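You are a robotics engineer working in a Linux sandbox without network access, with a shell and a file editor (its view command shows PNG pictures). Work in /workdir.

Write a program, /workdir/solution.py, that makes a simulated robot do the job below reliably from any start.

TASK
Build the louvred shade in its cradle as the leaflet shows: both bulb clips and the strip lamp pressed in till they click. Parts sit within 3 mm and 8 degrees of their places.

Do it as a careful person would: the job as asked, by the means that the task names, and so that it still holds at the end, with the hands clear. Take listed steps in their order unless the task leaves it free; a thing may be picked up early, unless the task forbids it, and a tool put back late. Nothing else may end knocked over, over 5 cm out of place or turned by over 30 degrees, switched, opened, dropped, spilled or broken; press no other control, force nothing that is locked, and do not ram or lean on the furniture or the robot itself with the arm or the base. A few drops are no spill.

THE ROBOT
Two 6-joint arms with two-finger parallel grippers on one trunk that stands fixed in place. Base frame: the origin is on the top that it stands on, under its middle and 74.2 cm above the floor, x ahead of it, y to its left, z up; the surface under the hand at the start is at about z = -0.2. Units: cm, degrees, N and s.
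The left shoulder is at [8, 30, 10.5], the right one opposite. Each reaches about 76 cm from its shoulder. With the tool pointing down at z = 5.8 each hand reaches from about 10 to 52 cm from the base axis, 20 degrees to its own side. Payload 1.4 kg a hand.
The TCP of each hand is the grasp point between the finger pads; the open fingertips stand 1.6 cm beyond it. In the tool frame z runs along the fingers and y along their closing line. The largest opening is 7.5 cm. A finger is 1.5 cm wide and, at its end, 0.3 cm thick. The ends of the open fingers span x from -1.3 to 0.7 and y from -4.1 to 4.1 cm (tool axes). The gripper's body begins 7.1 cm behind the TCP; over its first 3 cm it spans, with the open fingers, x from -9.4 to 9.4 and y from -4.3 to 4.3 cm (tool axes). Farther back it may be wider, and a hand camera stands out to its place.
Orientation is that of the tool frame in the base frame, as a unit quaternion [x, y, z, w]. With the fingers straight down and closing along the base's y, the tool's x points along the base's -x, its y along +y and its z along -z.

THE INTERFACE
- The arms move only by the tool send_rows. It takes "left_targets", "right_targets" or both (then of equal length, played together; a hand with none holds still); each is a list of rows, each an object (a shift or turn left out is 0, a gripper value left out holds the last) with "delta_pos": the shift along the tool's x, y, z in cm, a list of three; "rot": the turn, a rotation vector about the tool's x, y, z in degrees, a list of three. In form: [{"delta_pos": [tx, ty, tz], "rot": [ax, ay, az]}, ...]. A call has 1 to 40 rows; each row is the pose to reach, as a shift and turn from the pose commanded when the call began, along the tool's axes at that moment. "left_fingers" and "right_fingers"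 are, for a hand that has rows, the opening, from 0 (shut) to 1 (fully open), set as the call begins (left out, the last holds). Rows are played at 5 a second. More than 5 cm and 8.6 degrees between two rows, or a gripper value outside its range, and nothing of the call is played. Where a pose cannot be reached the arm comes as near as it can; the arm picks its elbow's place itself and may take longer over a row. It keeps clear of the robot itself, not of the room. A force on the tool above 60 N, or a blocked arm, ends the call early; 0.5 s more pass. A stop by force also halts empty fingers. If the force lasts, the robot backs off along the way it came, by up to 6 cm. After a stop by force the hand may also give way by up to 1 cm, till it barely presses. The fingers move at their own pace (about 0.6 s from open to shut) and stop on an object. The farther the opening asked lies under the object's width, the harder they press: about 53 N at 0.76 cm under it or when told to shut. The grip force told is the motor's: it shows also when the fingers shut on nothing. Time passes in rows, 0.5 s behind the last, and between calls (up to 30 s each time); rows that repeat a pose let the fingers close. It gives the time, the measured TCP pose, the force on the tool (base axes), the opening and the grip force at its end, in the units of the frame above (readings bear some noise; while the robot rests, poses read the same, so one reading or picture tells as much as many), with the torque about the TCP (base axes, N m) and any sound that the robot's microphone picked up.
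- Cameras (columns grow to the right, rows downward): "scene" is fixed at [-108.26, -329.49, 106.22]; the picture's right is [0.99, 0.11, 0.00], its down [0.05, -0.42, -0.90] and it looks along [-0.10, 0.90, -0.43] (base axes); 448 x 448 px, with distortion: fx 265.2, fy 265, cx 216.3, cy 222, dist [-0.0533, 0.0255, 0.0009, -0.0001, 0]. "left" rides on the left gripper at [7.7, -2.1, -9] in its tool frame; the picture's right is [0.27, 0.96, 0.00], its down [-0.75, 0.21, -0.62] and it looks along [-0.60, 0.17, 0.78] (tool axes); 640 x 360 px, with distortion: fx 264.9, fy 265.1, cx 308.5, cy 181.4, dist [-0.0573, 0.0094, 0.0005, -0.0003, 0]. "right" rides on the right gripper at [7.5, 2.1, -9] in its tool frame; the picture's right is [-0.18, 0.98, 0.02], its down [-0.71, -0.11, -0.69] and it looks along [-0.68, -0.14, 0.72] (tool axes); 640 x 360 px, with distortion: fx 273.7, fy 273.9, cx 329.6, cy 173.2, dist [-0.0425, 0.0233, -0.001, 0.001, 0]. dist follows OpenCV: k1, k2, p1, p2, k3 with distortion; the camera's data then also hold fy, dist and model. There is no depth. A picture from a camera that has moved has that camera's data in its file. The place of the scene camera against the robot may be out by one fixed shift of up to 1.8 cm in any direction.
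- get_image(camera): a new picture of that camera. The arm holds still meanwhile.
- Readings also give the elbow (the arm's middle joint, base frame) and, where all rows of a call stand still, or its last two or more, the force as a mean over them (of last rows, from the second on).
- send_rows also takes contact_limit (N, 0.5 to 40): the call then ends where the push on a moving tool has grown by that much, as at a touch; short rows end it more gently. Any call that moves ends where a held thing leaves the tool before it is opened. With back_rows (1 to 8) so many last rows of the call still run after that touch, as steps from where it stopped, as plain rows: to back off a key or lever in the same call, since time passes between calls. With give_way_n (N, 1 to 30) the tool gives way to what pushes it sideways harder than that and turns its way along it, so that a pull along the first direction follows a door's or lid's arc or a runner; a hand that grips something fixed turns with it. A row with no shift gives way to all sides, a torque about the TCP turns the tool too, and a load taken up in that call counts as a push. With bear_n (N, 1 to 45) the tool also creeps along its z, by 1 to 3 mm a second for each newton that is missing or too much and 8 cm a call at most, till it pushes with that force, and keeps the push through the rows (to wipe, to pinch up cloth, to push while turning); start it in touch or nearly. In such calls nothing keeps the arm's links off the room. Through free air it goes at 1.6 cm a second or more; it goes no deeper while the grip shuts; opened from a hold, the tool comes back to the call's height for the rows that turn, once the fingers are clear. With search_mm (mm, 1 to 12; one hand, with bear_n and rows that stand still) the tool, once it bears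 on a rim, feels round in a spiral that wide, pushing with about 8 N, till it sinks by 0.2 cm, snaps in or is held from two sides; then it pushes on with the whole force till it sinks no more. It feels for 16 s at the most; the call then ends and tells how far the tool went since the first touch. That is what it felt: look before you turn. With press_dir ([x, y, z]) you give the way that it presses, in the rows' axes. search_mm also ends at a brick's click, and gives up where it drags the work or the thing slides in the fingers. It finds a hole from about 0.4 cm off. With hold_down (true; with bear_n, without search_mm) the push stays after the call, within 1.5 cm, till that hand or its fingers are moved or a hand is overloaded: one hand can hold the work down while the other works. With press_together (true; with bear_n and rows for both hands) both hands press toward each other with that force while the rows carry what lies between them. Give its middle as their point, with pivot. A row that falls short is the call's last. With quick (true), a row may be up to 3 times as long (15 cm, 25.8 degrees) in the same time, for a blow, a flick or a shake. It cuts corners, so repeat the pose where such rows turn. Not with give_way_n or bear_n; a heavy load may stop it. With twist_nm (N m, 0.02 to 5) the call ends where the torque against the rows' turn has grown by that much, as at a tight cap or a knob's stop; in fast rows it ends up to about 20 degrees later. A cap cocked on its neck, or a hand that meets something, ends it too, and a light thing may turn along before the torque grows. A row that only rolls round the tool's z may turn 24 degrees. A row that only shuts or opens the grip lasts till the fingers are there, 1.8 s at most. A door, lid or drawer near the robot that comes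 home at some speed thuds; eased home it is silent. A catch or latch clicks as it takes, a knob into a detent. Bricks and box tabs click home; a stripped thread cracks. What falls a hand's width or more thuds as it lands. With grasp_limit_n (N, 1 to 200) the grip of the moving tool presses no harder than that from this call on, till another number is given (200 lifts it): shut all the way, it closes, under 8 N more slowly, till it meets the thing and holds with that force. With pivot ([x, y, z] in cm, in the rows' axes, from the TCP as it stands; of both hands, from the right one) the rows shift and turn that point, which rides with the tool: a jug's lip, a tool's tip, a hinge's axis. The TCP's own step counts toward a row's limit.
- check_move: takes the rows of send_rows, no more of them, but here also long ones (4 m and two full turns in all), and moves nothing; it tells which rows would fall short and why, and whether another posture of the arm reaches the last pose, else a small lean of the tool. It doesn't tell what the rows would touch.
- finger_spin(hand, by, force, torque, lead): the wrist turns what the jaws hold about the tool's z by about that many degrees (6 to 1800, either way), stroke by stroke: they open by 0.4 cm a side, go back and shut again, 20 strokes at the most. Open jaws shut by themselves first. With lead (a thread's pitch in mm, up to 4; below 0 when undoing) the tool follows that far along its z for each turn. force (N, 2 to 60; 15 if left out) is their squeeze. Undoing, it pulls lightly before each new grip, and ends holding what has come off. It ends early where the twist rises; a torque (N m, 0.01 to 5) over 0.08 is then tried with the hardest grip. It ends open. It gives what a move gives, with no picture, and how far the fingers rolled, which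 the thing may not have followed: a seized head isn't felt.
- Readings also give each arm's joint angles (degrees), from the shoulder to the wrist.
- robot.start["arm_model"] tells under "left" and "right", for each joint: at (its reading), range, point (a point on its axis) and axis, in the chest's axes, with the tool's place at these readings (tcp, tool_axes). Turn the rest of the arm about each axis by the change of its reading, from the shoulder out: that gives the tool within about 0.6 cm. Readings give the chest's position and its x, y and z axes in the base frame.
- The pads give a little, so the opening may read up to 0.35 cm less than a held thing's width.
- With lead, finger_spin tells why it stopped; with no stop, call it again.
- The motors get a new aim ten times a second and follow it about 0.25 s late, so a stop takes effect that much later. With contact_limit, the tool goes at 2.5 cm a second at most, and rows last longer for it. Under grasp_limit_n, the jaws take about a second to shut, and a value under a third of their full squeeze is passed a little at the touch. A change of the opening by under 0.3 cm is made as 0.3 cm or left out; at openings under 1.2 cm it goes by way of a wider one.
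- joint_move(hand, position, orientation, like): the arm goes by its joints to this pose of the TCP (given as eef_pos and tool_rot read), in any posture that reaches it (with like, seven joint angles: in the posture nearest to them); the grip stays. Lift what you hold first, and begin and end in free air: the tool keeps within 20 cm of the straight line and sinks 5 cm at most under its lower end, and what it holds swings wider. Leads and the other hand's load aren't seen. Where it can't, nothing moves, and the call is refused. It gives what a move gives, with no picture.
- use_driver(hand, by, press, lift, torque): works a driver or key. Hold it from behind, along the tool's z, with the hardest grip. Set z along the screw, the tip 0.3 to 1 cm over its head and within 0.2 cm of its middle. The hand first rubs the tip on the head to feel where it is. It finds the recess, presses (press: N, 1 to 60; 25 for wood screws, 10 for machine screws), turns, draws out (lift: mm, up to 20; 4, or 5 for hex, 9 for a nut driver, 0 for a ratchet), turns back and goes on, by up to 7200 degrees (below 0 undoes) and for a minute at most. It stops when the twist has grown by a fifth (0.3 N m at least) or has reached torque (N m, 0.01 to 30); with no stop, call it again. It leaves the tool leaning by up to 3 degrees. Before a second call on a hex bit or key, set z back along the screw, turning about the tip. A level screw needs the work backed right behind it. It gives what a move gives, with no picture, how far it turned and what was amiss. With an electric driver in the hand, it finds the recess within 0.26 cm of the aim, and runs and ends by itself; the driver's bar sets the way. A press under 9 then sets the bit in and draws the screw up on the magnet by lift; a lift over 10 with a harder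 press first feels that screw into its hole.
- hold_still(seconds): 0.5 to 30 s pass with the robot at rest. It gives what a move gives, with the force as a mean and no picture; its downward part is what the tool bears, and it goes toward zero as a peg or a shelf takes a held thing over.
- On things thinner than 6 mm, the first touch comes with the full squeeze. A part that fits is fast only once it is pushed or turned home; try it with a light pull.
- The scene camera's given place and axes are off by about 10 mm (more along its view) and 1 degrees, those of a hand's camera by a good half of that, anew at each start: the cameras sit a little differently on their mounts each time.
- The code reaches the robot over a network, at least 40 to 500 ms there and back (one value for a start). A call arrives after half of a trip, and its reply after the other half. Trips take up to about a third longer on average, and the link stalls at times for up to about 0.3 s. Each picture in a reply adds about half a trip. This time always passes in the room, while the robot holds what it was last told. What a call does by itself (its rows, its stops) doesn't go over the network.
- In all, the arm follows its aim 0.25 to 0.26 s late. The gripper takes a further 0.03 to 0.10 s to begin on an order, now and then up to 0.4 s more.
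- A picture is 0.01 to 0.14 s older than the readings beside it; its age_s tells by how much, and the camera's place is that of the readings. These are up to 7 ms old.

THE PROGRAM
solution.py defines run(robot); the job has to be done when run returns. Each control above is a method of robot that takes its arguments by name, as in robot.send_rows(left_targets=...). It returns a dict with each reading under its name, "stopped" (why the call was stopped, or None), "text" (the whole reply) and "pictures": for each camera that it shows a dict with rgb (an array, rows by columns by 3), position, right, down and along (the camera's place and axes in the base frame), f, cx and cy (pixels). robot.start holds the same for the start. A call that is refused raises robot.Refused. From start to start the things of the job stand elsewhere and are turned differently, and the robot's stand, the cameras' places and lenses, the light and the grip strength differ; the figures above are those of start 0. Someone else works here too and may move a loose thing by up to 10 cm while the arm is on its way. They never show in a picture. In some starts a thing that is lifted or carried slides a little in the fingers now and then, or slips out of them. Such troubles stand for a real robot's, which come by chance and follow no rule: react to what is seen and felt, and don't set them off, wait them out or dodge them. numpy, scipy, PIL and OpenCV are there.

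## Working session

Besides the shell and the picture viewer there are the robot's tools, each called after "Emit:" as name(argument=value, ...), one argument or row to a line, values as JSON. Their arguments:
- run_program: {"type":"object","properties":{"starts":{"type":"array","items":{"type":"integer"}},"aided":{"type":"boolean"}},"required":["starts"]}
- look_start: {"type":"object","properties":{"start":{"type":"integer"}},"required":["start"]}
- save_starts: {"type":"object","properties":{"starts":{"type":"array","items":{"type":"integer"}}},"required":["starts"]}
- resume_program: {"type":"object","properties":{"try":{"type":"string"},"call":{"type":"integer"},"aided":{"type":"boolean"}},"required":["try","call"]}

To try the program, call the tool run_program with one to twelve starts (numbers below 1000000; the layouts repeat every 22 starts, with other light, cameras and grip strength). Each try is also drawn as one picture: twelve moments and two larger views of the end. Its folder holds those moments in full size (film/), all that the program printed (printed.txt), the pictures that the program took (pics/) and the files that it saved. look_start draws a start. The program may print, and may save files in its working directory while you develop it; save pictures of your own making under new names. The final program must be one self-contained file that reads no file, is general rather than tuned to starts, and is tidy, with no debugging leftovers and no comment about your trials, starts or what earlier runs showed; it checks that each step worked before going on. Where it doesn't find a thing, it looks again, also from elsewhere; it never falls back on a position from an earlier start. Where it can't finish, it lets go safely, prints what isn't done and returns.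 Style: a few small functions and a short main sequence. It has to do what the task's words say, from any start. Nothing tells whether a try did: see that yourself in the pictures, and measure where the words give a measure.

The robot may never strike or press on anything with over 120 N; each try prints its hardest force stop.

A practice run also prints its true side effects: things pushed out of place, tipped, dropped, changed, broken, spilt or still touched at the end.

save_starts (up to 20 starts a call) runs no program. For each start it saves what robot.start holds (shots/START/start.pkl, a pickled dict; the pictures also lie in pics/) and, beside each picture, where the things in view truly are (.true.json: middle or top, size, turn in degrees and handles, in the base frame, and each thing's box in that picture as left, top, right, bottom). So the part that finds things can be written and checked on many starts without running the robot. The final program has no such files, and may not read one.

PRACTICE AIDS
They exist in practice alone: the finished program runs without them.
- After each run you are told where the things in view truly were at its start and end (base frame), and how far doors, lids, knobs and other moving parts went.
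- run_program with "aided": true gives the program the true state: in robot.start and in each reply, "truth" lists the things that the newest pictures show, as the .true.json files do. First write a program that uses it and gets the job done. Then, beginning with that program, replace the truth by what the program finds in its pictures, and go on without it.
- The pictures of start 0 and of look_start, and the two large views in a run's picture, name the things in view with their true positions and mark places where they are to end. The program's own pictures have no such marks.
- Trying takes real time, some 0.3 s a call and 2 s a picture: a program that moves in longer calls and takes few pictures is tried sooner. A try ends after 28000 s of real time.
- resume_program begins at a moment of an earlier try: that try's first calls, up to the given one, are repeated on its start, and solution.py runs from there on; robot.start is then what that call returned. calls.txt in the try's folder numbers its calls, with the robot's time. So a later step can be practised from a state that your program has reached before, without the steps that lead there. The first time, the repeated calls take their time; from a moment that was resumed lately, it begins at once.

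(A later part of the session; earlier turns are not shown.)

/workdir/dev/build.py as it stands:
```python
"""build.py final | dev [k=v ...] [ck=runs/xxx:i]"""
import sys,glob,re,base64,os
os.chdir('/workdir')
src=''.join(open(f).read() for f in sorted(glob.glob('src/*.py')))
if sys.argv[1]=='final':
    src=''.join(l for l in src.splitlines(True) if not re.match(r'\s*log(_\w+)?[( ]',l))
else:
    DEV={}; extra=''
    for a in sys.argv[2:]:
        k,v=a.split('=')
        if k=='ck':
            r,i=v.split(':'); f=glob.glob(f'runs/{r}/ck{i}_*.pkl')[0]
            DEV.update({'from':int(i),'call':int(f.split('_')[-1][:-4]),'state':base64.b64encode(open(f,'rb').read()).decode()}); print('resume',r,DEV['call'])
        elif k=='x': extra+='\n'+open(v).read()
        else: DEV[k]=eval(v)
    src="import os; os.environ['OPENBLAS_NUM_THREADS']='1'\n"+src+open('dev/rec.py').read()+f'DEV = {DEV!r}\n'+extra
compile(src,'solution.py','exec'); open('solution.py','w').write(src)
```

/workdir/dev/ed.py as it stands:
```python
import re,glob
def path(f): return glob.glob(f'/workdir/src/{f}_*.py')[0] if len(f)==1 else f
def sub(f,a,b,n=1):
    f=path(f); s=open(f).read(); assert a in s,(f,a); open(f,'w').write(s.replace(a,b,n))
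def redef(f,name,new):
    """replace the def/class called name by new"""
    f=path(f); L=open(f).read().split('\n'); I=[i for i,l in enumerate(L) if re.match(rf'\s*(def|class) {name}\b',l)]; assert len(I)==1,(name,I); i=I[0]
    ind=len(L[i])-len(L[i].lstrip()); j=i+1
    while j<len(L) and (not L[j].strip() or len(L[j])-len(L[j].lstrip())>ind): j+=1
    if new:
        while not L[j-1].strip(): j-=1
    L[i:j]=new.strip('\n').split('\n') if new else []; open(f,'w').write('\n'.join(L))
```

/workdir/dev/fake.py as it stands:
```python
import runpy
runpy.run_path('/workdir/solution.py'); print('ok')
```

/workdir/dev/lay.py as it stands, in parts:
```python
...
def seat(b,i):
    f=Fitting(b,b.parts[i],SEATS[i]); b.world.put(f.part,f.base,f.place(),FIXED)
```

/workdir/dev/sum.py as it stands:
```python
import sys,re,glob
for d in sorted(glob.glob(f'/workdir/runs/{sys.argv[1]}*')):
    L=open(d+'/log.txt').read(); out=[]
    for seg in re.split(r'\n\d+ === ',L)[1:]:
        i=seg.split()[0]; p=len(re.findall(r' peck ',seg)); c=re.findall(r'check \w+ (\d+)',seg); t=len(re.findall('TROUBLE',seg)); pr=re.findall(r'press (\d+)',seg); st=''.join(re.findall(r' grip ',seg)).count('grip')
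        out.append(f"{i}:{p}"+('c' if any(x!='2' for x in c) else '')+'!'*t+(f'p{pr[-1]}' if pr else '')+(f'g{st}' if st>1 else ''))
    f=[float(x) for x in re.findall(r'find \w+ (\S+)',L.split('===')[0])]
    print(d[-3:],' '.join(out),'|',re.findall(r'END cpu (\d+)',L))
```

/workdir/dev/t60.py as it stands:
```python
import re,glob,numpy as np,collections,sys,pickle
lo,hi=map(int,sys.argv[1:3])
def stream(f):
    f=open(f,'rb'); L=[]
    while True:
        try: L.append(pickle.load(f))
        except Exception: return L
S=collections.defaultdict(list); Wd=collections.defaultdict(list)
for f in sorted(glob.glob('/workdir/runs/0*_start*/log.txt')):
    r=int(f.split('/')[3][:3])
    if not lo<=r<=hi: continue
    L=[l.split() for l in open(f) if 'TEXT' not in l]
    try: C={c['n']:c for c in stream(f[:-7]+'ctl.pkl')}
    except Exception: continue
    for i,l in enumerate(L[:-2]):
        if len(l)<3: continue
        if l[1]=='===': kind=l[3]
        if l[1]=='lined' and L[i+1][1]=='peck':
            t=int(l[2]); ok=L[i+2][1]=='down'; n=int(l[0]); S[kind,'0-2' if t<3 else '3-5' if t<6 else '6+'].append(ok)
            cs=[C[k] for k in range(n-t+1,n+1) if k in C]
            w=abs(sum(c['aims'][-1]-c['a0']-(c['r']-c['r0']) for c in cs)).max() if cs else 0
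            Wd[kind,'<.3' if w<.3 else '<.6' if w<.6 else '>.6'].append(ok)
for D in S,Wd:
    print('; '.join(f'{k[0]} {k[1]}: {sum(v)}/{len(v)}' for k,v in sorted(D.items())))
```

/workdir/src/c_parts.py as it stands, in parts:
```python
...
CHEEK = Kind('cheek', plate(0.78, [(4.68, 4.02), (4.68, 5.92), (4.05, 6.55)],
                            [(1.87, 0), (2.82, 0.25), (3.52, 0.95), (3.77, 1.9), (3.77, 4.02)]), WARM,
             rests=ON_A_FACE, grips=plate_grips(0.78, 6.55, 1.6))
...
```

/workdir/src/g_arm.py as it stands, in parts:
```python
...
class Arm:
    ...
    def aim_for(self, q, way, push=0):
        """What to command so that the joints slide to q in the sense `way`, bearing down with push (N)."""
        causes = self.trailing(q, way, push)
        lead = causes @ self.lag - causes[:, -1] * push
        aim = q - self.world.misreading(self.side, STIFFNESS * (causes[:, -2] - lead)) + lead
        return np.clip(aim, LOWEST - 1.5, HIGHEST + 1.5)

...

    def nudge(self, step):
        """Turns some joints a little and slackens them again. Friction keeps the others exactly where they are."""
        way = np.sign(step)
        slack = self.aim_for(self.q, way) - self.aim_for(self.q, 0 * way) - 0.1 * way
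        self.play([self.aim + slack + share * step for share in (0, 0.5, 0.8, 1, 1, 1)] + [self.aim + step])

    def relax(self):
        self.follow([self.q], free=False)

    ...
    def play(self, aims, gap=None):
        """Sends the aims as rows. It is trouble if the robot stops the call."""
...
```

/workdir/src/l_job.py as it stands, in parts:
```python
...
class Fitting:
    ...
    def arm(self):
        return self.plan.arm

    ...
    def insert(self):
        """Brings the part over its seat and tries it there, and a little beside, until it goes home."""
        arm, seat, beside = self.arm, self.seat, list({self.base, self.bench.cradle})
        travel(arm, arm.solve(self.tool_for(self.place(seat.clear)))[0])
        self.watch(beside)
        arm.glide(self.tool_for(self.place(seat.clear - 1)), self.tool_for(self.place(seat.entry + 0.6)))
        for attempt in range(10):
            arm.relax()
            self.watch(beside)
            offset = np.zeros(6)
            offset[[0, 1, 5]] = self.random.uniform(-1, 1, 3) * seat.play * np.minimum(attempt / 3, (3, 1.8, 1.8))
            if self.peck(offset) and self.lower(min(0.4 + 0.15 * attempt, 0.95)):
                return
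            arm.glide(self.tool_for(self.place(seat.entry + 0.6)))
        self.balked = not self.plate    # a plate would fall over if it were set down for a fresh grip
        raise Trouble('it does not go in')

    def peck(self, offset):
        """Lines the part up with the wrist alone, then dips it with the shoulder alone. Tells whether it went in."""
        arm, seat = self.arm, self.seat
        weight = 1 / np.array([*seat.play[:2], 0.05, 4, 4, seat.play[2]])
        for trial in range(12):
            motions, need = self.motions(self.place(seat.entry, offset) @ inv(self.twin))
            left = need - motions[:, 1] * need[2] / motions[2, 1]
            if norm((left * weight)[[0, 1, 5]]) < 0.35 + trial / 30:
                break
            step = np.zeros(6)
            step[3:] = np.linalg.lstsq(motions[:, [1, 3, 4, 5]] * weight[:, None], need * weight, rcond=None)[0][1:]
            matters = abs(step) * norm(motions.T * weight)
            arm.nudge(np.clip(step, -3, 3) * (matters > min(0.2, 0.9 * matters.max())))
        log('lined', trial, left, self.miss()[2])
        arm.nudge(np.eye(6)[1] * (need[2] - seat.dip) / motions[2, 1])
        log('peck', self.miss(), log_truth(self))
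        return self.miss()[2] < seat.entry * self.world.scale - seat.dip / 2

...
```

```bash
cd /workdir && python - <<'E'
import sys; sys.path.insert(0,'dev')
from ed import *
redef('g','nudge','''
    def nudge(self, step):
        """Turns some joints a little and slackens them again. Friction keeps the others exactly where they are."""
        way, idle = np.sign(step), self.aim_for(self.q, np.zeros(6))
        slack = self.aim_for(self.q, way) - idle - 0.1 * way
        start = np.clip(self.aim, idle - 1.3, idle + 1.3)    # a joint that is held back must not wind up
        self.play([start + slack + share * step for share in (0, 0.5, 0.8, 1, 1, 1)] + [start + step])
''')
sub('l',"""        arm.nudge(np.eye(6)[1] *""","""        if seat.kind is CHEEK:    # it is between the walls already, and would spring aside if it leant on them
            arm.relax()
        arm.nudge(np.eye(6)[1] *""")
sub('l',"""        for attempt in range(10):
""","""        widest = 3, 0.6 if seat.kind is CHEEK else 1.8, 1.8
        for attempt in range(10):
""")
sub('l',"np.minimum(attempt / 3, (3, 1.8, 1.8))","np.minimum(attempt / 3, widest)")
E
python dev/build.py dev && python dev/fake.py
```

```text
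ok
```

Emit:
run_program(
  starts=[205,220,221,222,223,224,225,226,228,229,230],
  aided=true,
)

```text
start 205: the program ran to its end; ended at 1114 s after 556 calls; force stops 0; side effects: none; picture: runs/047_start205/film.png
truly, at the start (base frame, cm): slotted trough middle [33.5, 23.7, 2.3], turned -52.0 degrees; brass louvre middle [33.3, -30.3, 1.4], turned -2.0 degrees; brass louvre middle [36.3, -30.4, 1.4], turned -2.0 degrees; brass louvre middle [39.2, -30.5, 1.4], turned -2.0 degrees; brass louvre middle [41.9, -30.6, 1.4], turned -2.0 degrees; brass louvre middle [44.9, -30.6, 1.4], turned -2.0 degrees; brass louvre middle [47.6, -30.7, 1.4], turned -2.0 degrees; walnut end cheek middle [30.6, -30.3, 3.1], turned -2.0 degrees; walnut end cheek middle [50.5, -30.8, 3.1], turned -2.0 degrees; bulb clip middle [45.9, -19.4, 0.5], turned 55.0 degrees; strip lamp middle [49.3, -3.8, 1.7], turned -92.0 degrees; dimmer packet middle [30.8, -42.3, 1.1], turned -40.0 degrees; white spares box inner wall middle [31.0, -54.9, -0.2], turned to 0.0 degrees (shut 90.0, open 0.0); white spares box wall top middle [30.7, -57.6, -0.2], turned to 0.0 degrees (shut 90.0, open 0.0); white spares box left front ear middle [43.5, -61.1, -0.2], turned to -0.0 degrees (shut 90.0, open 0.0); white spares box front wall middle [30.5, -60.3, -0.2], turned to -0.0 degrees (shut 90.0, open 0.0)
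truly, at the end (base frame, cm): slotted trough middle [37.6, -6.5, 3.4], turned -91.0 degrees; reflector strip middle [37.7, -6.5, 1.7], turned -91.0 degrees; brass louvre middle [37.7, -5.1, 5.8], turned 89.0 degrees; brass louvre middle [37.8, -2.0, 5.8], turned 89.0 degrees; brass louvre middle [37.4, -14.2, 5.8], turned 89.0 degrees; brass louvre middle [37.5, -11.1, 5.8], turned 89.0 degrees; brass louvre middle [37.6, -8.0, 5.8], turned 89.0 degrees; brass louvre middle [37.8, 1.1, 5.8], turned 89.0 degrees; walnut end cheek middle [37.9, 5.9, 4.3], turned 89.0 degrees; walnut end cheek middle [37.4, -19.0, 4.3], turned 89.0 degrees; bulb clip middle [37.9, 3.9, 2.6], turned 88.0 degrees; bulb clip middle [37.4, -17.0, 2.6], turned -91.0 degrees; strip lamp middle [37.6, -6.5, 3.1], turned -91.0 degrees; dimmer packet middle [30.8, -42.3, 1.1], turned -40.0 degrees; white spares box inner wall middle [31.0, -54.9, -0.2], turned to 0.0 degrees (shut 90.0, open 0.0); white spares box wall top middle [30.7, -57.6, -0.2], turned to 0.0 degrees (shut 90.0, open 0.0)
truly, parts that move: white spares box inner wall turns from 90 (shut) to 0 (open) degrees: 0 at the start, 0 to 0 on the way, 0 at the end; white spares box wall top turns from 90 (shut) to 0 (open) degrees: 0 at the start, 0 to 0 on the way, 0 at the end; white spares box left front ear turns from 90 (shut) to 0 (open) degrees: -0 at the start, -0 to -0 on the way, -0 at the end; white spares box front wall turns from 90 (shut) to 0 (open) degrees: -0 at the start, -0 to -0 on the way, -0 at the end; white spares box right side turns from 90 (shut) to 0 (open) degrees: 0 at the start, 0 to 0 on the way, 0 at the end; white spares box right front ear turns from 90 (shut) to 0 (open) degrees: -0 at the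 start, -0 to -0 on the way, -0 at the end; white spares box left side turns from 90 (shut) to 0 (open) degrees: 0 at the start, 0 to 0 on the way, 0 at the end
The shade is built.

start 220: the program ran to its end; ended at 948 s after 509 calls; force stops 0; side effects: none; picture: runs/047_start220/film.png
truly, at the start (base frame, cm): slotted trough middle [27.1, 20.4, 2.5], turned 53.0 degrees; brass louvre middle [34.6, -26.3, 1.6], turned 5.0 degrees; brass louvre middle [37.6, -26.0, 1.6], turned 5.0 degrees; brass louvre middle [40.6, -25.8, 1.6], turned 5.0 degrees; brass louvre middle [43.5, -25.5, 1.6], turned 5.0 degrees; brass louvre middle [46.4, -25.3, 1.6], turned 5.0 degrees; brass louvre middle [49.2, -25.1, 1.6], turned 5.0 degrees; walnut end cheek middle [31.7, -26.5, 3.4], turned 5.0 degrees; walnut end cheek middle [52.2, -24.8, 3.4], turned 5.0 degrees; bulb clip middle [39.5, -36.1, 0.6], turned 39.0 degrees; strip lamp middle [47.8, 1.9, 1.9], turned -85.0 degrees; dimmer packet middle [29.0, -39.8, 1.1], turned -47.0 degrees; white spares box inner wall middle [41.5, -52.7, -0.1], turned to 0.0 degrees (shut 90.0, open 0.0); white spares box wall top middle [40.6, -55.2, -0.1], turned to 0.0 degrees (shut 90.0, open 0.0); white spares box front wall middle [39.7, -57.7, -0.1], turned to -0.0 degrees (shut 90.0, open 0.0); leaflet middle [61.2, 3.8, 13.0], turned -85.0 degrees
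truly, at the end (base frame, cm): slotted trough middle [36.5, -2.0, 3.7], turned -86.0 degrees; reflector strip middle [36.5, -2.0, 1.9], turned 94.0 degrees; brass louvre middle [36.8, -6.6, 6.2], turned 94.0 degrees; brass louvre middle [37.2, -9.8, 6.2], turned 94.0 degrees; brass louvre middle [36.1, 2.7, 6.2], turned 94.0 degrees; brass louvre middle [36.3, -0.4, 6.2], turned 94.0 degrees; brass louvre middle [36.6, -3.6, 6.2], turned 94.0 degrees; brass louvre middle [35.9, 5.8, 6.2], turned 94.0 degrees; walnut end cheek middle [35.6, 10.8, 4.5], turned -86.0 degrees; walnut end cheek middle [37.4, -14.7, 4.5], turned 94.0 degrees; bulb clip middle [35.7, 8.8, 2.8], turned -86.0 degrees; strip lamp middle [36.5, -2.0, 3.3], turned -86.0 degrees; dimmer packet middle [29.0, -39.8, 1.1], turned -47.0 degrees; white spares box inner wall middle [41.5, -52.7, -0.1], turned to 0.0 degrees (shut 90.0, open 0.0); white spares box wall top middle [40.6, -55.2, -0.1], turned to 0.0 degrees (shut 90.0, open 0.0); white spares box right side middle [24.3, -61.5, -0.1], turned to 0.0 degrees (shut 90.0, open 0.0)
truly, parts that move: white spares box inner wall turns from 90 (shut) to 0 (open) degrees: 0 at the start, 0 to 0 on the way, 0 at the end; white spares box wall top turns from 90 (shut) to 0 (open) degrees: 0 at the start, 0 to 0 on the way, 0 at the end; white spares box front wall turns from 90 (shut) to 0 (open) degrees: -0 at the start, -0 to -0 on the way, -0 at the end; white spares box left front ear turns from 90 (shut) to 0 (open) degrees: -0 at the start, -0 to -0 on the way, -0 at the end; white spares box right side turns from 90 (shut) to 0 (open) degrees: 0 at the start, 0 to 0 on the way, 0 at the end; white spares box right front ear turns from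 90 (shut) to 0 (open) degrees: -0 at the start, -0 to -0 on the way, -0 at the end; white spares box back wall turns from 90 (shut) to 0 (open) degrees: -0 at the start, -0 to -0 on the way, -0 at the end; white spares box right back ear turns from 90 (shut) to 0 (open) degrees: 0 at the start, 0 to 0 on the way, 0 at the end
clip: the arm fell short
The shade is built.

start 221: the program ran to its end; ended at 1143 s after 599 calls; force stops 0; side effects: none; picture: runs/047_start221/film.png
truly, at the start (base frame, cm): slotted trough middle [28.6, 21.9, 2.1], turned -160.0 degrees; brass louvre middle [36.6, -26.2, 1.2], turned 6.0 degrees; brass louvre middle [39.3, -25.9, 1.2], turned 6.0 degrees; brass louvre middle [42.1, -25.6, 1.2], turned 6.0 degrees; brass louvre middle [44.9, -25.3, 1.2], turned 6.0 degrees; brass louvre middle [47.6, -25.0, 1.2], turned 6.0 degrees; brass louvre middle [50.4, -24.7, 1.2], turned 6.0 degrees; walnut end cheek middle [33.7, -26.5, 2.9], turned 6.0 degrees; walnut end cheek middle [53.1, -24.4, 2.9], turned 6.0 degrees; strip lamp middle [48.6, 2.3, 1.6], turned -84.0 degrees; dimmer packet middle [31.3, -38.8, 0.8], turned -37.0 degrees; white spares box right front ear middle [31.1, -52.4, -0.4], turned to -0.0 degrees (shut 90.0, open 0.0); white spares box inner wall middle [44.9, -54.6, -0.4], turned to 0.0 degrees (shut 90.0, open 0.0); white spares box wall top middle [43.6, -56.9, -0.4], turned to 0.0 degrees (shut 90.0, open 0.0); white spares box front wall middle [42.2, -59.2, -0.4], turned to -0.0 degrees (shut 90.0, open 0.0); leaflet middle [62.6, 3.3, 12.7], turned -82.0 degrees
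truly, at the end (base frame, cm): slotted trough middle [37.3, -2.1, 3.2], turned 96.0 degrees; reflector strip middle [21.1, -31.4, 0.1], turned -167.0 degrees; brass louvre middle [37.5, -3.6, 5.6], turned 96.0 degrees; brass louvre middle [37.8, -6.5, 5.6], turned 96.0 degrees; brass louvre middle [38.0, -9.5, 5.6], turned 96.0 degrees; brass louvre middle [36.5, 5.3, 5.6], turned 96.0 degrees; brass louvre middle [36.8, 2.4, 5.6], turned 96.0 degrees; brass louvre middle [37.2, -0.5, 5.6], turned 96.0 degrees; walnut end cheek middle [36.1, 10.1, 4.0], turned 96.0 degrees; walnut end cheek middle [38.6, -14.2, 4.0], turned 96.0 degrees; strip lamp middle [37.3, -2.1, 2.9], turned -84.0 degrees; dimmer packet middle [31.3, -38.8, 0.8], turned -37.0 degrees; white spares box right front ear middle [31.1, -52.4, -0.4], turned to -0.0 degrees (shut 90.0, open 0.0); white spares box right side middle [26.4, -60.4, -0.4], turned to 0.0 degrees (shut 90.0, open 0.0); white spares box inner wall middle [44.9, -54.6, -0.4], turned to 0.0 degrees (shut 90.0, open 0.0); white spares box wall top middle [43.6, -56.9, -0.4], turned to 0.0 degrees (shut 90.0, open 0.0)
truly, parts that move: white spares box right front ear turns from 90 (shut) to 0 (open) degrees: -0 at the start, -0 to -0 on the way, -0 at the end; white spares box inner wall turns from 90 (shut) to 0 (open) degrees: 0 at the start, 0 to 0 on the way, 0 at the end; white spares box wall top turns from 90 (shut) to 0 (open) degrees: 0 at the start, 0 to 0 on the way, 0 at the end; white spares box front wall turns from 90 (shut) to 0 (open) degrees: -0 at the start, -0 to -0 on the way, -0 at the end; white spares box right side turns from 90 (shut) to 0 (open) degrees: 0 at the start, 0 to 0 on the way, 0 at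 the end; white spares box back wall turns from 90 (shut) to 0 (open) degrees: -0 at the start, -0 to -0 on the way, -0 at the end; white spares box right lid wing turns from 90 (shut) to 0 (open) degrees: 0 at the start, 0 to 0 on the way, 0 at the end; white spares box right back ear turns from 90 (shut) to 0 (open) degrees: 0 at the start, 0 to 0 on the way, 0 at the end
The shade is built.

start 222: the program ran to its end; ended at 1407 s after 716 calls; force stops 0; side effects: none; picture: runs/047_start222/film.png
truly, at the start (base frame, cm): slotted trough middle [36.4, 24.3, 1.7], turned 151.0 degrees; reflector strip middle [16.6, -1.7, -0.3], turned 84.0 degrees; brass louvre middle [35.4, -28.7, 0.8], turned 1.0 degrees; brass louvre middle [38.3, -28.6, 0.8], turned 1.0 degrees; brass louvre middle [41.1, -28.6, 0.8], turned 1.0 degrees; brass louvre middle [43.8, -28.6, 0.8], turned 1.0 degrees; brass louvre middle [46.8, -28.5, 0.8], turned 1.0 degrees; brass louvre middle [49.4, -28.5, 0.8], turned 1.0 degrees; walnut end cheek middle [32.6, -28.7, 2.5], turned 1.0 degrees; walnut end cheek middle [52.3, -28.4, 2.5], turned 1.0 degrees; strip lamp middle [50.2, -1.5, 1.1], turned -89.0 degrees; dimmer packet middle [34.5, -42.6, 1.3], turned -12.0 degrees; white spares box inner wall middle [35.5, -52.1, -0.8], turned to 0.0 degrees (shut 90.0, open 0.0); white spares box wall top middle [35.1, -54.7, -0.8], turned to 0.0 degrees (shut 90.0, open 0.0); white spares box front wall middle [34.8, -57.3, -0.8], turned to -0.0 degrees (shut 90.0, open 0.0); white spares box left front ear middle [47.7, -58.9, -0.8], turned to -0.0 degrees (shut 90.0, open 0.0)
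truly, at the end (base frame, cm): slotted trough middle [38.6, -4.7, 2.8], turned 91.0 degrees; reflector strip middle [38.6, -4.7, 1.1], turned 91.0 degrees; brass louvre middle [38.6, -9.2, 5.2], turned 91.0 degrees; brass louvre middle [38.5, -6.1, 5.2], turned 91.0 degrees; brass louvre middle [38.7, -12.2, 5.2], turned 90.0 degrees; brass louvre middle [38.5, -3.2, 5.2], turned 91.0 degrees; brass louvre middle [38.4, -0.2, 5.2], turned 91.0 degrees; brass louvre middle [38.4, 2.8, 5.2], turned 91.0 degrees; walnut end cheek middle [38.4, 7.6, 3.6], turned -89.0 degrees; walnut end cheek middle [38.7, -17.0, 3.6], turned 91.0 degrees; bulb clip middle [38.4, 5.6, 2.0], turned -89.0 degrees; strip lamp middle [38.6, -4.7, 2.5], turned -89.0 degrees; dimmer packet middle [34.5, -42.6, 1.3], turned -12.0 degrees; white spares box inner wall middle [35.5, -52.1, -0.8], turned to 0.0 degrees (shut 90.0, open 0.0); white spares box wall top middle [35.1, -54.7, -0.8], turned to 0.0 degrees (shut 90.0, open 0.0); white spares box front wall middle [34.8, -57.3, -0.8], turned to -0.0 degrees (shut 90.0, open 0.0)
truly, parts that move: white spares box inner wall turns from 90 (shut) to 0 (open) degrees: 0 at the start, 0 to 0 on the way, 0 at the end; white spares box wall top turns from 90 (shut) to 0 (open) degrees: 0 at the start, 0 to 0 on the way, 0 at the end; white spares box front wall turns from 90 (shut) to 0 (open) degrees: -0 at the start, -0 to -0 on the way, -0 at the end; white spares box left front ear turns from 90 (shut) to 0 (open) degrees: -0 at the start, -0 to -0 on the way, -0 at the end; white spares box right side turns from 90 (shut) to 0 (open) degrees: 0 at the start, 0 to 0 on the way, 0 at the end; white spares box right front ear turns from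 90 (shut) to 0 (open) degrees: -0 at the start, -0 to -0 on the way, -0 at the end; white spares box left side turns from 90 (shut) to 0 (open) degrees: 0 at the start, 0 to 0 on the way, 0 at the end; white spares box back wall turns from 90 (shut) to 0 (open) degrees: -0 at the start, -0 to -0 on the way, -0 at the end
clip: it is not where it was
clip: there is no way to move it
clip: there is no way to move it
The shade is built.

start 223: the program ran to its end; ended at 1133 s after 591 calls; force stops 0; side effects: none; picture: runs/047_start223/film.png
truly, at the start (base frame, cm): slotted trough middle [25.4, 30.0, 2.7], turned 93.0 degrees; reflector strip middle [21.1, -5.8, 0.6], turned -98.0 degrees; brass louvre middle [33.3, -29.9, 1.7], turned 2.0 degrees; brass louvre middle [36.3, -29.7, 1.7], turned 2.0 degrees; brass louvre middle [39.1, -29.6, 1.7], turned 2.0 degrees; brass louvre middle [42.2, -29.5, 1.7], turned 2.0 degrees; brass louvre middle [45.0, -29.4, 1.7], turned 2.0 degrees; walnut end cheek middle [27.2, -30.1, 3.6], turned 2.0 degrees; walnut end cheek middle [48.1, -29.3, 3.6], turned 2.0 degrees; bulb clip middle [36.2, -39.5, 0.8], turned 60.0 degrees; strip lamp middle [44.6, -2.4, 2.1], turned -88.0 degrees; dimmer packet middle [23.6, -42.1, 1.3], turned -20.0 degrees; leaflet middle [59.1, -1.8, 13.1], turned -87.0 degrees; white spares box inner wall middle [36.5, -62.1, 0.0], turned to 0.0 degrees (shut 90.0, open 0.0); white spares box wall top middle [36.2, -64.7, 0.0], turned to 0.0 degrees (shut 90.0, open 0.0); white spares box front wall middle [35.8, -67.4, 0.0], turned to -0.0 degrees (shut 90.0, open 0.0)
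truly, at the end (base frame, cm): slotted trough middle [33.2, -5.7, 3.9], turned 92.0 degrees; reflector strip middle [33.1, -5.8, 2.0], turned -88.0 degrees; brass louvre middle [33.3, -10.6, 6.4], turned 92.0 degrees; brass louvre middle [33.4, -13.7, 6.4], turned 92.0 degrees; brass louvre middle [33.2, -7.4, 6.4], turned 92.0 degrees; brass louvre middle [32.9, -1.0, 6.4], turned 92.0 degrees; brass louvre middle [32.8, 2.2, 6.4], turned 92.0 degrees; brass louvre middle [33.1, -4.2, 6.4], turned 92.0 degrees; walnut end cheek middle [32.7, 7.3, 4.8], turned 92.0 degrees; walnut end cheek middle [33.7, -18.8, 4.8], turned 92.0 degrees; bulb clip middle [33.6, -16.7, 3.0], turned 93.0 degrees; bulb clip middle [32.8, 5.2, 3.0], turned 92.0 degrees; strip lamp middle [33.2, -5.7, 3.5], turned -88.0 degrees; dimmer packet middle [23.6, -42.1, 1.3], turned -20.0 degrees; white spares box inner wall middle [36.5, -62.1, 0.0], turned to 0.0 degrees (shut 90.0, open 0.0); white spares box wall top middle [36.2, -64.7, 0.0], turned to 0.0 degrees (shut 90.0, open 0.0)
truly, parts that move: white spares box inner wall turns from 90 (shut) to 0 (open) degrees: 0 at the start, 0 to 0 on the way, 0 at the end; white spares box wall top turns from 90 (shut) to 0 (open) degrees: 0 at the start, 0 to 0 on the way, 0 at the end; white spares box front wall turns from 90 (shut) to 0 (open) degrees: -0 at the start, -0 to -0 on the way, -0 at the end; white spares box right side turns from 90 (shut) to 0 (open) degrees: 0 at the start, 0 to 0 on the way, 0 at the end; white spares box right front ear turns from 90 (shut) to 0 (open) degrees: -0 at the start, -0 to -0 on the way, -0 at the end; white spares box left side turns from 90 (shut) to 0 (open) degrees: 0 at the start, 0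 to 0 on the way, 0 at the end; white spares box left front ear turns from 90 (shut) to 0 (open) degrees: -0 at the start, -0 to -0 on the way, -0 at the end
The shade is built.

start 224: the program ran to its end; ended at 1259 s after 560 calls; force stops 0; side effects: none; picture: runs/047_start224/film.png
truly, at the start (base frame, cm): slotted trough middle [23.7, 25.2, 2.9], turned 94.0 degrees; brass louvre middle [35.2, -29.2, 1.9], turned 3.0 degrees; brass louvre middle [38.5, -29.0, 1.9], turned 3.0 degrees; brass louvre middle [41.5, -28.8, 1.9], turned 3.0 degrees; brass louvre middle [44.6, -28.6, 1.9], turned 3.0 degrees; brass louvre middle [47.8, -28.5, 1.9], turned 3.0 degrees; brass louvre middle [50.9, -28.3, 1.9], turned 3.0 degrees; walnut end cheek middle [32.1, -29.4, 3.8], turned 3.0 degrees; walnut end cheek middle [54.1, -28.1, 3.8], turned 3.0 degrees; strip lamp middle [45.5, 3.6, 1.2], turned -83.0 degrees; dimmer packet middle [38.5, -43.9, 1.3], turned -9.0 degrees; white spares box inner wall middle [40.4, -54.7, 0.1], turned to 0.0 degrees (shut 90.0, open 0.0); white spares box wall top middle [40.4, -57.4, 0.1], turned to 0.0 degrees (shut 90.0, open 0.0); white spares box front wall middle [40.4, -60.0, 0.1], turned to -0.0 degrees (shut 90.0, open 0.0); white spares box left front ear middle [53.4, -59.9, 0.1], turned to -0.0 degrees (shut 90.0, open 0.0); leaflet middle [64.0, 2.1, 13.2], turned -87.0 degrees
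truly, at the end (base frame, cm): slotted trough middle [38.2, -4.9, 4.1], turned 93.0 degrees; reflector strip middle [38.1, -4.9, 2.2], turned 93.0 degrees; brass louvre middle [38.5, -10.0, 6.8], turned 93.0 degrees; brass louvre middle [38.3, -6.6, 6.8], turned -87.0 degrees; brass louvre middle [38.6, -13.3, 6.8], turned 93.0 degrees; brass louvre middle [38.0, -3.2, 6.8], turned -87.0 degrees; brass louvre middle [37.8, 3.5, 6.8], turned 94.0 degrees; brass louvre middle [37.9, 0.2, 6.8], turned 93.0 degrees; walnut end cheek middle [37.5, 8.8, 5.1], turned -87.0 degrees; walnut end cheek middle [38.9, -18.6, 5.1], turned 93.0 degrees; bulb clip middle [37.5, 6.6, 3.2], turned -87.0 degrees; bulb clip middle [38.8, -16.4, 3.2], turned 94.0 degrees; strip lamp middle [38.2, -4.9, 3.8], turned -87.0 degrees; dimmer packet middle [38.5, -43.9, 1.3], turned -9.0 degrees; white spares box inner wall middle [40.4, -54.7, 0.1], turned to 0.0 degrees (shut 90.0, open 0.0); white spares box wall top middle [40.4, -57.4, 0.1], turned to 0.0 degrees (shut 90.0, open 0.0)
truly, parts that move: white spares box inner wall turns from 90 (shut) to 0 (open) degrees: 0 at the start, 0 to 0 on the way, 0 at the end; white spares box wall top turns from 90 (shut) to 0 (open) degrees: 0 at the start, 0 to 0 on the way, 0 at the end; white spares box front wall turns from 90 (shut) to 0 (open) degrees: -0 at the start, -0 to -0 on the way, -0 at the end; white spares box left front ear turns from 90 (shut) to 0 (open) degrees: -0 at the start, -0 to -0 on the way, -0 at the end; white spares box right side turns from 90 (shut) to 0 (open) degrees: 0 at the start, 0 to 0 on the way, 0 at the end; white spares box right front ear turns from 90 (shut) to 0 (open) degrees: -0 at the start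, -0 to -0 on the way, -0 at the end; white spares box right back ear turns from 90 (shut) to 0 (open) degrees: 0 at the start, 0 to 0 on the way, 0 at the end; white spares box left side turns from 90 (shut) to 0 (open) degrees: 0 at the start, 0 to 0 on the way, 0 at the end
The shade is built.

start 225: the program ran to its end; ended at 1097 s after 567 calls; force stops 0; side effects: none; picture: runs/047_start225/film.png
truly, at the start (base frame, cm): slotted trough middle [40.6, 21.7, 2.7], turned -172.0 degrees; brass louvre middle [35.0, -34.3, 1.7], turned -5.0 degrees; brass louvre middle [38.0, -34.6, 1.7], turned -5.0 degrees; brass louvre middle [40.9, -34.8, 1.7], turned -5.0 degrees; brass louvre middle [44.2, -35.1, 1.7], turned -5.0 degrees; brass louvre middle [47.1, -35.3, 1.7], turned -5.0 degrees; walnut end cheek middle [28.8, -33.8, 3.6], turned -5.0 degrees; walnut end cheek middle [50.2, -35.6, 3.6], turned -5.0 degrees; bulb clip middle [41.8, -44.1, 0.8], turned 133.0 degrees; strip lamp middle [49.7, -8.4, 2.1], turned -95.0 degrees; dimmer packet middle [27.1, -45.2, 1.3], turned 7.0 degrees; leaflet middle [63.5, -9.5, 13.1], turned -95.0 degrees; white spares box inner wall middle [28.7, -56.6, 0.0], turned to 0.0 degrees (shut 90.0, open 0.0); white spares box left front ear middle [41.0, -63.2, 0.0], turned to -0.0 degrees (shut 90.0, open 0.0); white spares box front wall middle [28.1, -61.8, 0.0], turned to -0.0 degrees (shut 90.0, open 0.0)
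truly, at the end (base frame, cm): slotted trough middle [37.9, -10.4, 3.9], turned 85.0 degrees; brass louvre middle [37.4, -15.3, 6.6], turned 85.0 degrees; brass louvre middle [37.8, -12.1, 6.6], turned 85.0 degrees; brass louvre middle [37.1, -18.6, 6.6], turned 85.0 degrees; brass louvre middle [38.0, -8.7, 6.6], turned 85.0 degrees; brass louvre middle [38.2, -5.5, 6.6], turned 85.0 degrees; brass louvre middle [38.5, -2.3, 6.6], turned 85.0 degrees; walnut end cheek middle [39.0, 3.0, 4.9], turned 85.0 degrees; walnut end cheek middle [36.7, -23.8, 4.9], turned 85.0 degrees; strip lamp middle [37.9, -10.4, 3.6], turned -95.0 degrees; dimmer packet middle [27.1, -45.2, 1.3], turned 7.0 degrees; white spares box inner wall middle [28.7, -56.6, 0.0], turned to 0.0 degrees (shut 90.0, open 0.0); white spares box wall top middle [28.4, -59.2, 0.0], turned to 0.0 degrees (shut 90.0, open 0.0); white spares box front wall middle [28.1, -61.8, 0.0], turned to -0.0 degrees (shut 90.0, open 0.0); white spares box left front ear middle [41.0, -63.2, 0.0], turned to -0.0 degrees (shut 90.0, open 0.0); white spares box right side middle [14.0, -69.2, 0.0], turned to 0.0 degrees (shut 90.0, open 0.0)
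truly, parts that move: white spares box inner wall turns from 90 (shut) to 0 (open) degrees: 0 at the start, 0 to 0 on the way, 0 at the end; white spares box left front ear turns from 90 (shut) to 0 (open) degrees: -0 at the start, -0 to -0 on the way, -0 at the end; white spares box front wall turns from 90 (shut) to 0 (open) degrees: -0 at the start, -0 to -0 on the way, -0 at the end; white spares box right side turns from 90 (shut) to 0 (open) degrees: 0 at the start, 0 to 0 on the way, 0 at the end; white spares box wall top turns from 90 (shut) to 0 (open) degrees: 0 at the start, 0 to 0 on the way, 0 at the end; white spares box back wall turns from 90 (shut) to 0 (open) degrees: -0 at the start, -0 to -0 on the way, -0 at the end; white spares box right front ear turns from 90 (shut) to 0 (open) degrees: -0 at the start, -0 to -0 on the way, -0 at the end
clip: the fingers missed it
clip: stopped in row 20 (right hand): the arm was blocked (arm near the robot's body); the commanded pose is now the measured one
clip: the arm fell short
The shade is built.

start 226: the program ran to its end; ended at 1924 s after 838 calls; force stops 0; side effects: none; picture: runs/047_start226/film.png
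truly, at the start (base frame, cm): slotted trough middle [28.0, 25.2, 2.7], turned 8.0 degrees; reflector strip middle [18.9, -4.2, 0.4], turned 118.0 degrees; brass louvre middle [34.7, -24.5, 1.6], turned 7.0 degrees; brass louvre middle [37.9, -24.1, 1.6], turned 7.0 degrees; brass louvre middle [41.2, -23.8, 1.6], turned 7.0 degrees; brass louvre middle [44.4, -23.4, 1.6], turned 7.0 degrees; brass louvre middle [47.8, -23.0, 1.6], turned 7.0 degrees; brass louvre middle [50.8, -22.6, 1.6], turned 7.0 degrees; walnut end cheek middle [31.6, -24.9, 3.6], turned 7.0 degrees; walnut end cheek middle [54.2, -22.2, 3.6], turned 7.0 degrees; strip lamp middle [47.4, 7.0, 2.0], turned -83.0 degrees; dimmer packet middle [41.0, -42.0, 1.1], turned -37.0 degrees; white spares box inner wall middle [38.8, -50.3, -0.2], turned to 0.0 degrees (shut 90.0, open 0.0); white spares box wall top middle [38.6, -52.9, -0.2], turned to 0.0 degrees (shut 90.0, open 0.0); white spares box front wall middle [38.4, -55.6, -0.2], turned to -0.0 degrees (shut 90.0, open 0.0); leaflet middle [61.5, 5.8, 12.9], turned -83.0 degrees
truly, at the end (base frame, cm): slotted trough middle [36.6, -0.2, 4.0], turned -84.0 degrees; reflector strip middle [36.6, -0.2, 2.0], turned 96.0 degrees; brass louvre middle [34.7, -24.5, 1.6], turned 7.0 degrees; brass louvre middle [37.9, -24.1, 1.6], turned 7.0 degrees; brass louvre middle [41.2, -23.8, 1.6], turned 7.0 degrees; brass louvre middle [44.4, -23.4, 1.6], turned 7.0 degrees; brass louvre middle [47.8, -23.0, 1.6], turned 7.0 degrees; brass louvre middle [50.8, -22.6, 1.6], turned 7.0 degrees; walnut end cheek middle [35.1, 13.9, 4.9], turned -83.0 degrees; walnut end cheek middle [54.6, -22.2, 3.7], turned 7.0 degrees; bulb clip middle [35.3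, 11.6, 3.0], turned 96.0 degrees; bulb clip middle [38.0, -12.0, 3.0], turned -83.0 degrees; strip lamp middle [36.6, -0.2, 3.6], turned -83.0 degrees; dimmer packet middle [41.0, -42.0, 1.1], turned -37.0 degrees; white spares box inner wall middle [38.8, -50.3, -0.2], turned to 0.0 degrees (shut 90.0, open 0.0); white spares box wall top middle [38.6, -52.9, -0.2], turned to 0.0 degrees (shut 90.0, open 0.0)
truly, parts that move: white spares box inner wall turns from 90 (shut) to 0 (open) degrees: 0 at the start, 0 to 0 on the way, 0 at the end; white spares box wall top turns from 90 (shut) to 0 (open) degrees: 0 at the start, 0 to 0 on the way, 0 at the end; white spares box front wall turns from 90 (shut) to 0 (open) degrees: -0 at the start, -0 to -0 on the way, -0 at the end; white spares box left front ear turns from 90 (shut) to 0 (open) degrees: -0 at the start, -0 to -0 on the way, -0 at the end; white spares box right front ear turns from 90 (shut) to 0 (open) degrees: -0 at the start, -0 to -0 on the way, -0 at the end; white spares box back wall turns from 90 (shut) to 0 (open) degrees: -0 at the start, -0 to -0 on the way, -0 at the end; white spares box right side turns from 90 (shut) to 0 (open) degrees: 0 at the start, 0 to 0 on the way, 0 at the end; white spares box right back ear turns from 90 (shut) to 0 (open) degrees: 0 at the start, 0 to 0 on the way, 0 at the end
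cheek: it is stuck
cheek: there is no way to move it
cheek: there is no way to move it
cheek: there is no way to move it
cheek: there is no way to move it
cheek: there is no way to move it
cheek: there is no way to move it
cheek: there is no way to move it
cheek: there is no way to move it
cheek: there is no way to move it
cheek: there is no way to move it
cheek: there is no way to move it
cheek: there is no way to move it
cheek: there is no way to move it
cheek: there is no way to move it
cheek: there is no way to move it
cheek: there is no way to move it
cheek: there is no way to move it
cheek: it is not where it was
cheek: there is no way to move it
cheek: there is no way to move it
cheek: there is no way to move it
cheek: there is no way to move it
cheek: there is no way to move it
Stopped, because the cheek would not go in.
Not fitted: cheek, louvre, louvre, louvre, louvre, louvre, louvre

start 228: the program ran to its end; ended at 1217 s after 555 calls; force stops 0; side effects: none; picture: runs/047_start228/film.png
truly, at the start (base frame, cm): slotted trough middle [33.8, 19.8, 2.3], turned -139.0 degrees; reflector strip middle [19.4, -2.1, 0.1], turned -175.0 degrees; brass louvre middle [33.9, -29.0, 1.3], turned 0.0 degrees; brass louvre middle [37.1, -29.1, 1.3], turned 0.0 degrees; brass louvre middle [40.2, -29.1, 1.3], turned 0.0 degrees; brass louvre middle [43.1, -29.1, 1.3], turned 0.0 degrees; brass louvre middle [46.3, -29.1, 1.3], turned 0.0 degrees; brass louvre middle [49.2, -29.1, 1.3], turned 0.0 degrees; walnut end cheek middle [30.9, -29.0, 3.2], turned 0.0 degrees; walnut end cheek middle [52.3, -29.1, 3.2], turned 0.0 degrees; bulb clip middle [45.9, -3.2, 0.4], turned -135.0 degrees; strip lamp middle [49.8, -2.1, 1.7],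 turned -90.0 degrees; dimmer packet middle [36.5, -43.4, 0.8], turned -47.0 degrees; white spares box inner wall middle [37.9, -56.0, -0.4], turned to 0.0 degrees (shut 90.0, open 0.0); white spares box wall top middle [36.9, -58.4, -0.4], turned to 0.0 degrees (shut 90.0, open 0.0); white spares box front wall middle [35.9, -60.9, -0.4], turned to -0.0 degrees (shut 90.0, open 0.0)
truly, at the end (base frame, cm): slotted trough middle [38.1, -5.2, 3.5], turned 90.0 degrees; reflector strip middle [38.1, -5.1, 1.7], turned 90.0 degrees; brass louvre middle [38.1, -10.0, 6.1], turned 90.0 degrees; brass louvre middle [38.1, -6.8, 6.1], turned 90.0 degrees; brass louvre middle [38.1, -13.3, 6.1], turned 90.0 degrees; brass louvre middle [38.1, -3.5, 6.1], turned -90.0 degrees; brass louvre middle [38.1, 3.0, 6.1], turned 90.0 degrees; brass louvre middle [38.1, -0.3, 6.1], turned 90.0 degrees; walnut end cheek middle [38.1, 8.2, 4.4], turned -90.0 degrees; walnut end cheek middle [38.1, -18.5, 4.4], turned 90.0 degrees; bulb clip middle [38.1, -16.4, 2.6], turned -89.0 degrees; bulb clip middle [38.2, 6.0, 2.6], turned 89.0 degrees; strip lamp middle [38.1, -5.2, 3.2], turned -90.0 degrees; dimmer packet middle [36.5, -43.4, 0.8], turned -47.0 degrees; white spares box inner wall middle [37.9, -56.0, -0.4], turned to 0.0 degrees (shut 90.0, open 0.0); white spares box wall top middle [36.9, -58.4, -0.4], turned to 0.0 degrees (shut 90.0, open 0.0)
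truly, parts that move: white spares box inner wall turns from 90 (shut) to 0 (open) degrees: 0 at the start, 0 to 0 on the way, 0 at the end; white spares box wall top turns from 90 (shut) to 0 (open) degrees: 0 at the start, 0 to 0 on the way, 0 at the end; white spares box front wall turns from 90 (shut) to 0 (open) degrees: -0 at the start, -0 to -0 on the way, -0 at the end; white spares box right side turns from 90 (shut) to 0 (open) degrees: 0 at the start, 0 to 0 on the way, 0 at the end; white spares box right front ear turns from 90 (shut) to 0 (open) degrees: -0 at the start, -0 to -0 on the way, -0 at the end; white spares box back wall turns from 90 (shut) to 0 (open) degrees: -0 at the start, -0 to -0 on the way, -0 at the end; white spares box right back ear turns from 90 (shut) to 0 (open) degrees: 0 at the start, 0 to 0 on the way, 0 at the end
The shade is built.

start 229: the program ran to its end; ended at 4175 s after 2085 calls; force stops 0; side effects: none; picture: runs/047_start229/film.png
truly, at the start (base frame, cm): slotted trough middle [27.3, 28.7, 2.1], turned -175.0 degrees; reflector strip middle [14.0, 5.4, -0.1], turned -82.0 degrees; brass louvre middle [34.7, -28.0, 1.1], turned 4.0 degrees; brass louvre middle [37.8, -27.8, 1.1], turned 4.0 degrees; brass louvre middle [40.7, -27.7, 1.1], turned 4.0 degrees; brass louvre middle [44.0, -27.4, 1.1], turned 4.0 degrees; brass louvre middle [46.9, -27.3, 1.1], turned 4.0 degrees; walnut end cheek middle [28.5, -28.5, 3.0], turned 4.0 degrees; walnut end cheek middle [50.1, -27.0, 3.0], turned 4.0 degrees; strip lamp middle [45.4, -0.3, 1.5], turned -86.0 degrees; dimmer packet middle [34.9, -43.6, 0.5], turned -2.0 degrees; white spares box inner wall middle [38.5, -53.6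, -0.6], turned to 0.0 degrees (shut 90.0, open 0.0); white spares box wall top middle [38.1, -56.3, -0.6], turned to 0.0 degrees (shut 90.0, open 0.0); white spares box front wall middle [37.7, -58.9, -0.6], turned to -0.0 degrees (shut 90.0, open 0.0); leaflet middle [59.0, 0.9, 12.5], turned -85.0 degrees; white spares box left front ear middle [50.6, -60.6, -0.6], turned to -0.0 degrees (shut 90.0, open 0.0)
truly, at the end (base frame, cm): slotted trough middle [34.1, -3.9, 3.3], turned 94.0 degrees; reflector strip middle [34.4, -6.5, 2.3], turned -87.0 degrees; brass louvre middle [31.6, -28.3, 1.1], turned 4.0 degrees; brass louvre middle [34.5, -28.1, 1.1], turned 4.0 degrees; brass louvre middle [37.8, -27.8, 1.1], turned 4.0 degrees; brass louvre middle [40.7, -27.7, 1.1], turned 4.0 degrees; brass louvre middle [44.0, -27.4, 1.1], turned 4.0 degrees; brass louvre middle [46.9, -27.3, 1.1], turned 4.0 degrees; walnut end cheek middle [28.4, -28.5, 3.0], turned 4.0 degrees; walnut end cheek middle [50.1, -27.0, 3.0], turned 4.0 degrees; bulb clip middle [19.5, -8.0, 0.7], turned -121.0 degrees; bulb clip middle [33.4, 7.4, 2.4], turned 94.0 degrees; strip lamp middle [45.4, -0.3, 1.5], turned -86.0 degrees; dimmer packet middle [34.9, -43.6, 0.5], turned -2.0 degrees; white spares box right front ear middle [24.9, -56.8, -0.6], turned to -0.0 degrees (shut 90.0, open 0.0); white spares box inner wall middle [38.5, -53.6, -0.6], turned to 0.0 degrees (shut 90.0, open 0.0)
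truly, parts that move: white spares box inner wall turns from 90 (shut) to 0 (open) degrees: 0 at the start, 0 to 0 on the way, 0 at the end; white spares box wall top turns from 90 (shut) to 0 (open) degrees: 0 at the start, 0 to 0 on the way, 0 at the end; white spares box front wall turns from 90 (shut) to 0 (open) degrees: -0 at the start, -0 to -0 on the way, -0 at the end; white spares box left front ear turns from 90 (shut) to 0 (open) degrees: -0 at the start, -0 to -0 on the way, -0 at the end; white spares box right side turns from 90 (shut) to 0 (open) degrees: 0 at the start, 0 to 0 on the way, 0 at the end; white spares box right front ear turns from 90 (shut) to 0 (open) degrees: -0 at the start, -0 to -0 on the way, -0 at the end; white spares box left side turns from 90 (shut) to 0 (open) degrees: 0 at the start, 0 to 0 on the way, 0 at the end; white spares box back wall turns from 90 (shut) to 0 (open) degrees: -0 at the start, -0 to -0 on the way, -0 at the end
clip: it does not go in
clip: it does not go in
clip: it does not go in
clip: it does not go in
clip: it does not go in
clip: it does not go in
clip: it does not go in
clip: it does not go in
clip: it does not go in
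clip: it does not go in
clip: it does not go in
clip: there is no way to move it
clip: it does not go in
Stopped, because the clip would not go in.
Not fitted: clip, lamp, cheek, cheek, louvre, louvre, louvre, louvre, louvre, louvre

start 230: the program ran to its end; ended at 1164 s after 578 calls; force stops 0; side effects: none; picture: runs/047_start230/film.png
truly, at the start (base frame, cm): slotted trough middle [38.7, 25.8, 2.9], turned 10.0 degrees; brass louvre middle [34.5, -31.3, 1.9], turned 1.0 degrees; brass louvre middle [37.8, -31.2, 1.9], turned 1.0 degrees; brass louvre middle [40.9, -31.1, 1.9], turned 1.0 degrees; brass louvre middle [43.9, -31.1, 1.9], turned 1.0 degrees; brass louvre middle [47.2, -31.0, 1.9], turned 1.0 degrees; brass louvre middle [50.1, -30.9, 1.9], turned 1.0 degrees; walnut end cheek middle [31.4, -31.3, 3.8], turned 1.0 degrees; walnut end cheek middle [53.4, -30.9, 3.8], turned 1.0 degrees; bulb clip middle [44.7, -24.2, 0.9], turned 169.0 degrees; strip lamp middle [49.9, -3.9, 2.3], turned -89.0 degrees; dimmer packet middle [28.2, -50.5, 1.4], turned -19.0 degrees; white spares box left front ear middle [41.3, -60.2, 0.1], turned to -0.0 degrees (shut 90.0, open 0.0); leaflet middle [64.1, -3.2, 13.2], turned -87.0 degrees; white spares box inner wall middle [27.4, -61.0, 0.1], turned to 0.0 degrees (shut 90.0, open 0.0); white spares box wall top middle [28.5, -63.4, 0.1], turned to 0.0 degrees (shut 90.0, open 0.0)
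truly, at the end (base frame, cm): slotted trough middle [38.3, -7.1, 4.1], turned -89.0 degrees; brass louvre middle [38.3, -8.8, 6.8], turned 91.0 degrees; brass louvre middle [38.4, -12.2, 6.8], turned 91.0 degrees; brass louvre middle [38.5, -15.5, 6.8], turned 91.0 degrees; brass louvre middle [38.3, -5.4, 6.8], turned 91.0 degrees; brass louvre middle [38.2, -2.1, 6.8], turned 91.0 degrees; brass louvre middle [38.1, 1.3, 6.8], turned 91.0 degrees; walnut end cheek middle [38.0, 6.5, 5.1], turned 91.0 degrees; walnut end cheek middle [38.6, -20.8, 5.1], turned -88.0 degrees; strip lamp middle [38.3, -7.1, 3.8], turned -89.0 degrees; dimmer packet middle [28.2, -50.5, 1.4], turned -19.0 degrees; white spares box inner wall middle [27.4, -61.0, 0.1], turned to 0.0 degrees (shut 90.0, open 0.0); white spares box wall top middle [28.5, -63.4, 0.1], turned to 0.0 degrees (shut 90.0, open 0.0); white spares box left front ear middle [41.3, -60.2, 0.1], turned to -0.0 degrees (shut 90.0, open 0.0); white spares box front wall middle [29.6, -65.8, 0.1], turned to -0.0 degrees (shut 90.0, open 0.0); white spares box left side middle [45.2, -68.6, 0.1], turned to 0.0 degrees (shut 90.0, open 0.0)
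truly, parts that move: white spares box left front ear turns from 90 (shut) to 0 (open) degrees: -0 at the start, -0 to -0 on the way, -0 at the end; white spares box inner wall turns from 90 (shut) to 0 (open) degrees: 0 at the start, 0 to 0 on the way, 0 at the end; white spares box wall top turns from 90 (shut) to 0 (open) degrees: 0 at the start, 0 to 0 on the way, 0 at the end; white spares box front wall turns from 90 (shut) to 0 (open) degrees: -0 at the start, -0 to -0 on the way, -0 at the end; white spares box left side turns from 90 (shut) to 0 (open) degrees: 0 at the start, 0 to 0 on the way, 0 at the end; white spares box right front ear turns from 90 (shut) to 0 (open) degrees: -0 at the start, -0 to -0 on the way, -0 at the end
trough: it is not where it was
The shade is built.
```

```bash
cd /workdir && cp bak/solution_043.py solution.py; python dev/sum.py 047 | cut -c1-220; python dev/t60.py 47 47
```

```text
205 0:1 1:1 2:1p16g2 3:1p24g3 4:1p16 5:1 6:1 7:2 8:1c 9:2 10:1 11:2 12:1c | ['133']
220 0:1 1:1 2:1p24g2 3:1!p32g2 4:1p24 5:1 6:1 7:1 8:2 9:1 10:1c 11:1c 12:1c | ['111']
221 0:1 1:1c 2:1p40g2 3:1p40g2 4:1p40 5:1 6:1 7:2 8:1 9:3 10:1c 11:1 12:1c | ['132']
222 0:1 1:1 2:1!!!p40g3 3:1p40g3 4:2p16 5:1 6:1 7:4c 8:2 9:1 10:1 11:2c 12:3c | ['191']
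223 0:1 1:1 2:1p16g3 3:1p16g3 4:1p40 5:1 6:1 7:1c 8:1c 9:1c 10:1c 11:1c 12:1c | ['159']
224 0:1 1:1 2:1p32g2 3:1p24g3 4:1p16 5:1 6:1 7:4 8:1 9:1 10:1 11:1 12:2c | ['126']
225 0:1 1:1 2:3!!p16g4 3:1!p16g3 4:1p16 5:1 6:1 7:1 8:1 9:1 10:1 11:1c 12:1c | ['138']
226 0:1 1:1 2:1p24g3 3:1p32g3 4:1p16 5:1 6:0!!!!!!!!!!!! 6:0!!!!!!!!!!!! | ['232']
228 0:1 1:1 2:1p16g3 3:2p16g3 4:1p16 5:1 6:1 7:1 8:1 9:1 10:1 11:1 12:3c | ['123']
229 0:1 1:1c 2:1p24g3 3:70!!!!!!!g10 3:50!!!!!!g11 | ['1421']
230 0:1! 1:1 2:1p16g3 3:1p16g3 4:1p24 5:1 6:2 7:1 8:1 9:1c 10:1c 11:1c 12:1c | ['130']
cheek 0-2: 4/4; cheek 3-5: 7/7; cheek 6+: 8/9; clip 0-2: 5/42; clip 3-5: 9/54; clip 6+: 7/48; lamp 0-2: 9/9; lamp 3-5: 2/2; louvre 0-2: 13/17; louvre 3-5: 14/19; louvre 6+: 27/38; reflector 0-2: 3/3; reflector 3-5: 5/5; reflector 6+: 3/3; trough 0-2: 3/3; trough 3-5: 5/5; trough 6+: 3/3
cheek <.3: 10/10; cheek <.6: 4/4; cheek >.6: 5/6; clip <.3: 13/77; clip <.6: 7/64; clip >.6: 1/3; lamp <.3: 9/9; lamp <.6: 2/2; louvre <.3: 37/49; louvre <.6: 14/21; louvre >.6: 3/4; reflector <.3: 6/6; reflector <.6: 5/5; trough <.3: 1/1; trough <.6: 2/2; trough >.6: 8/8
```

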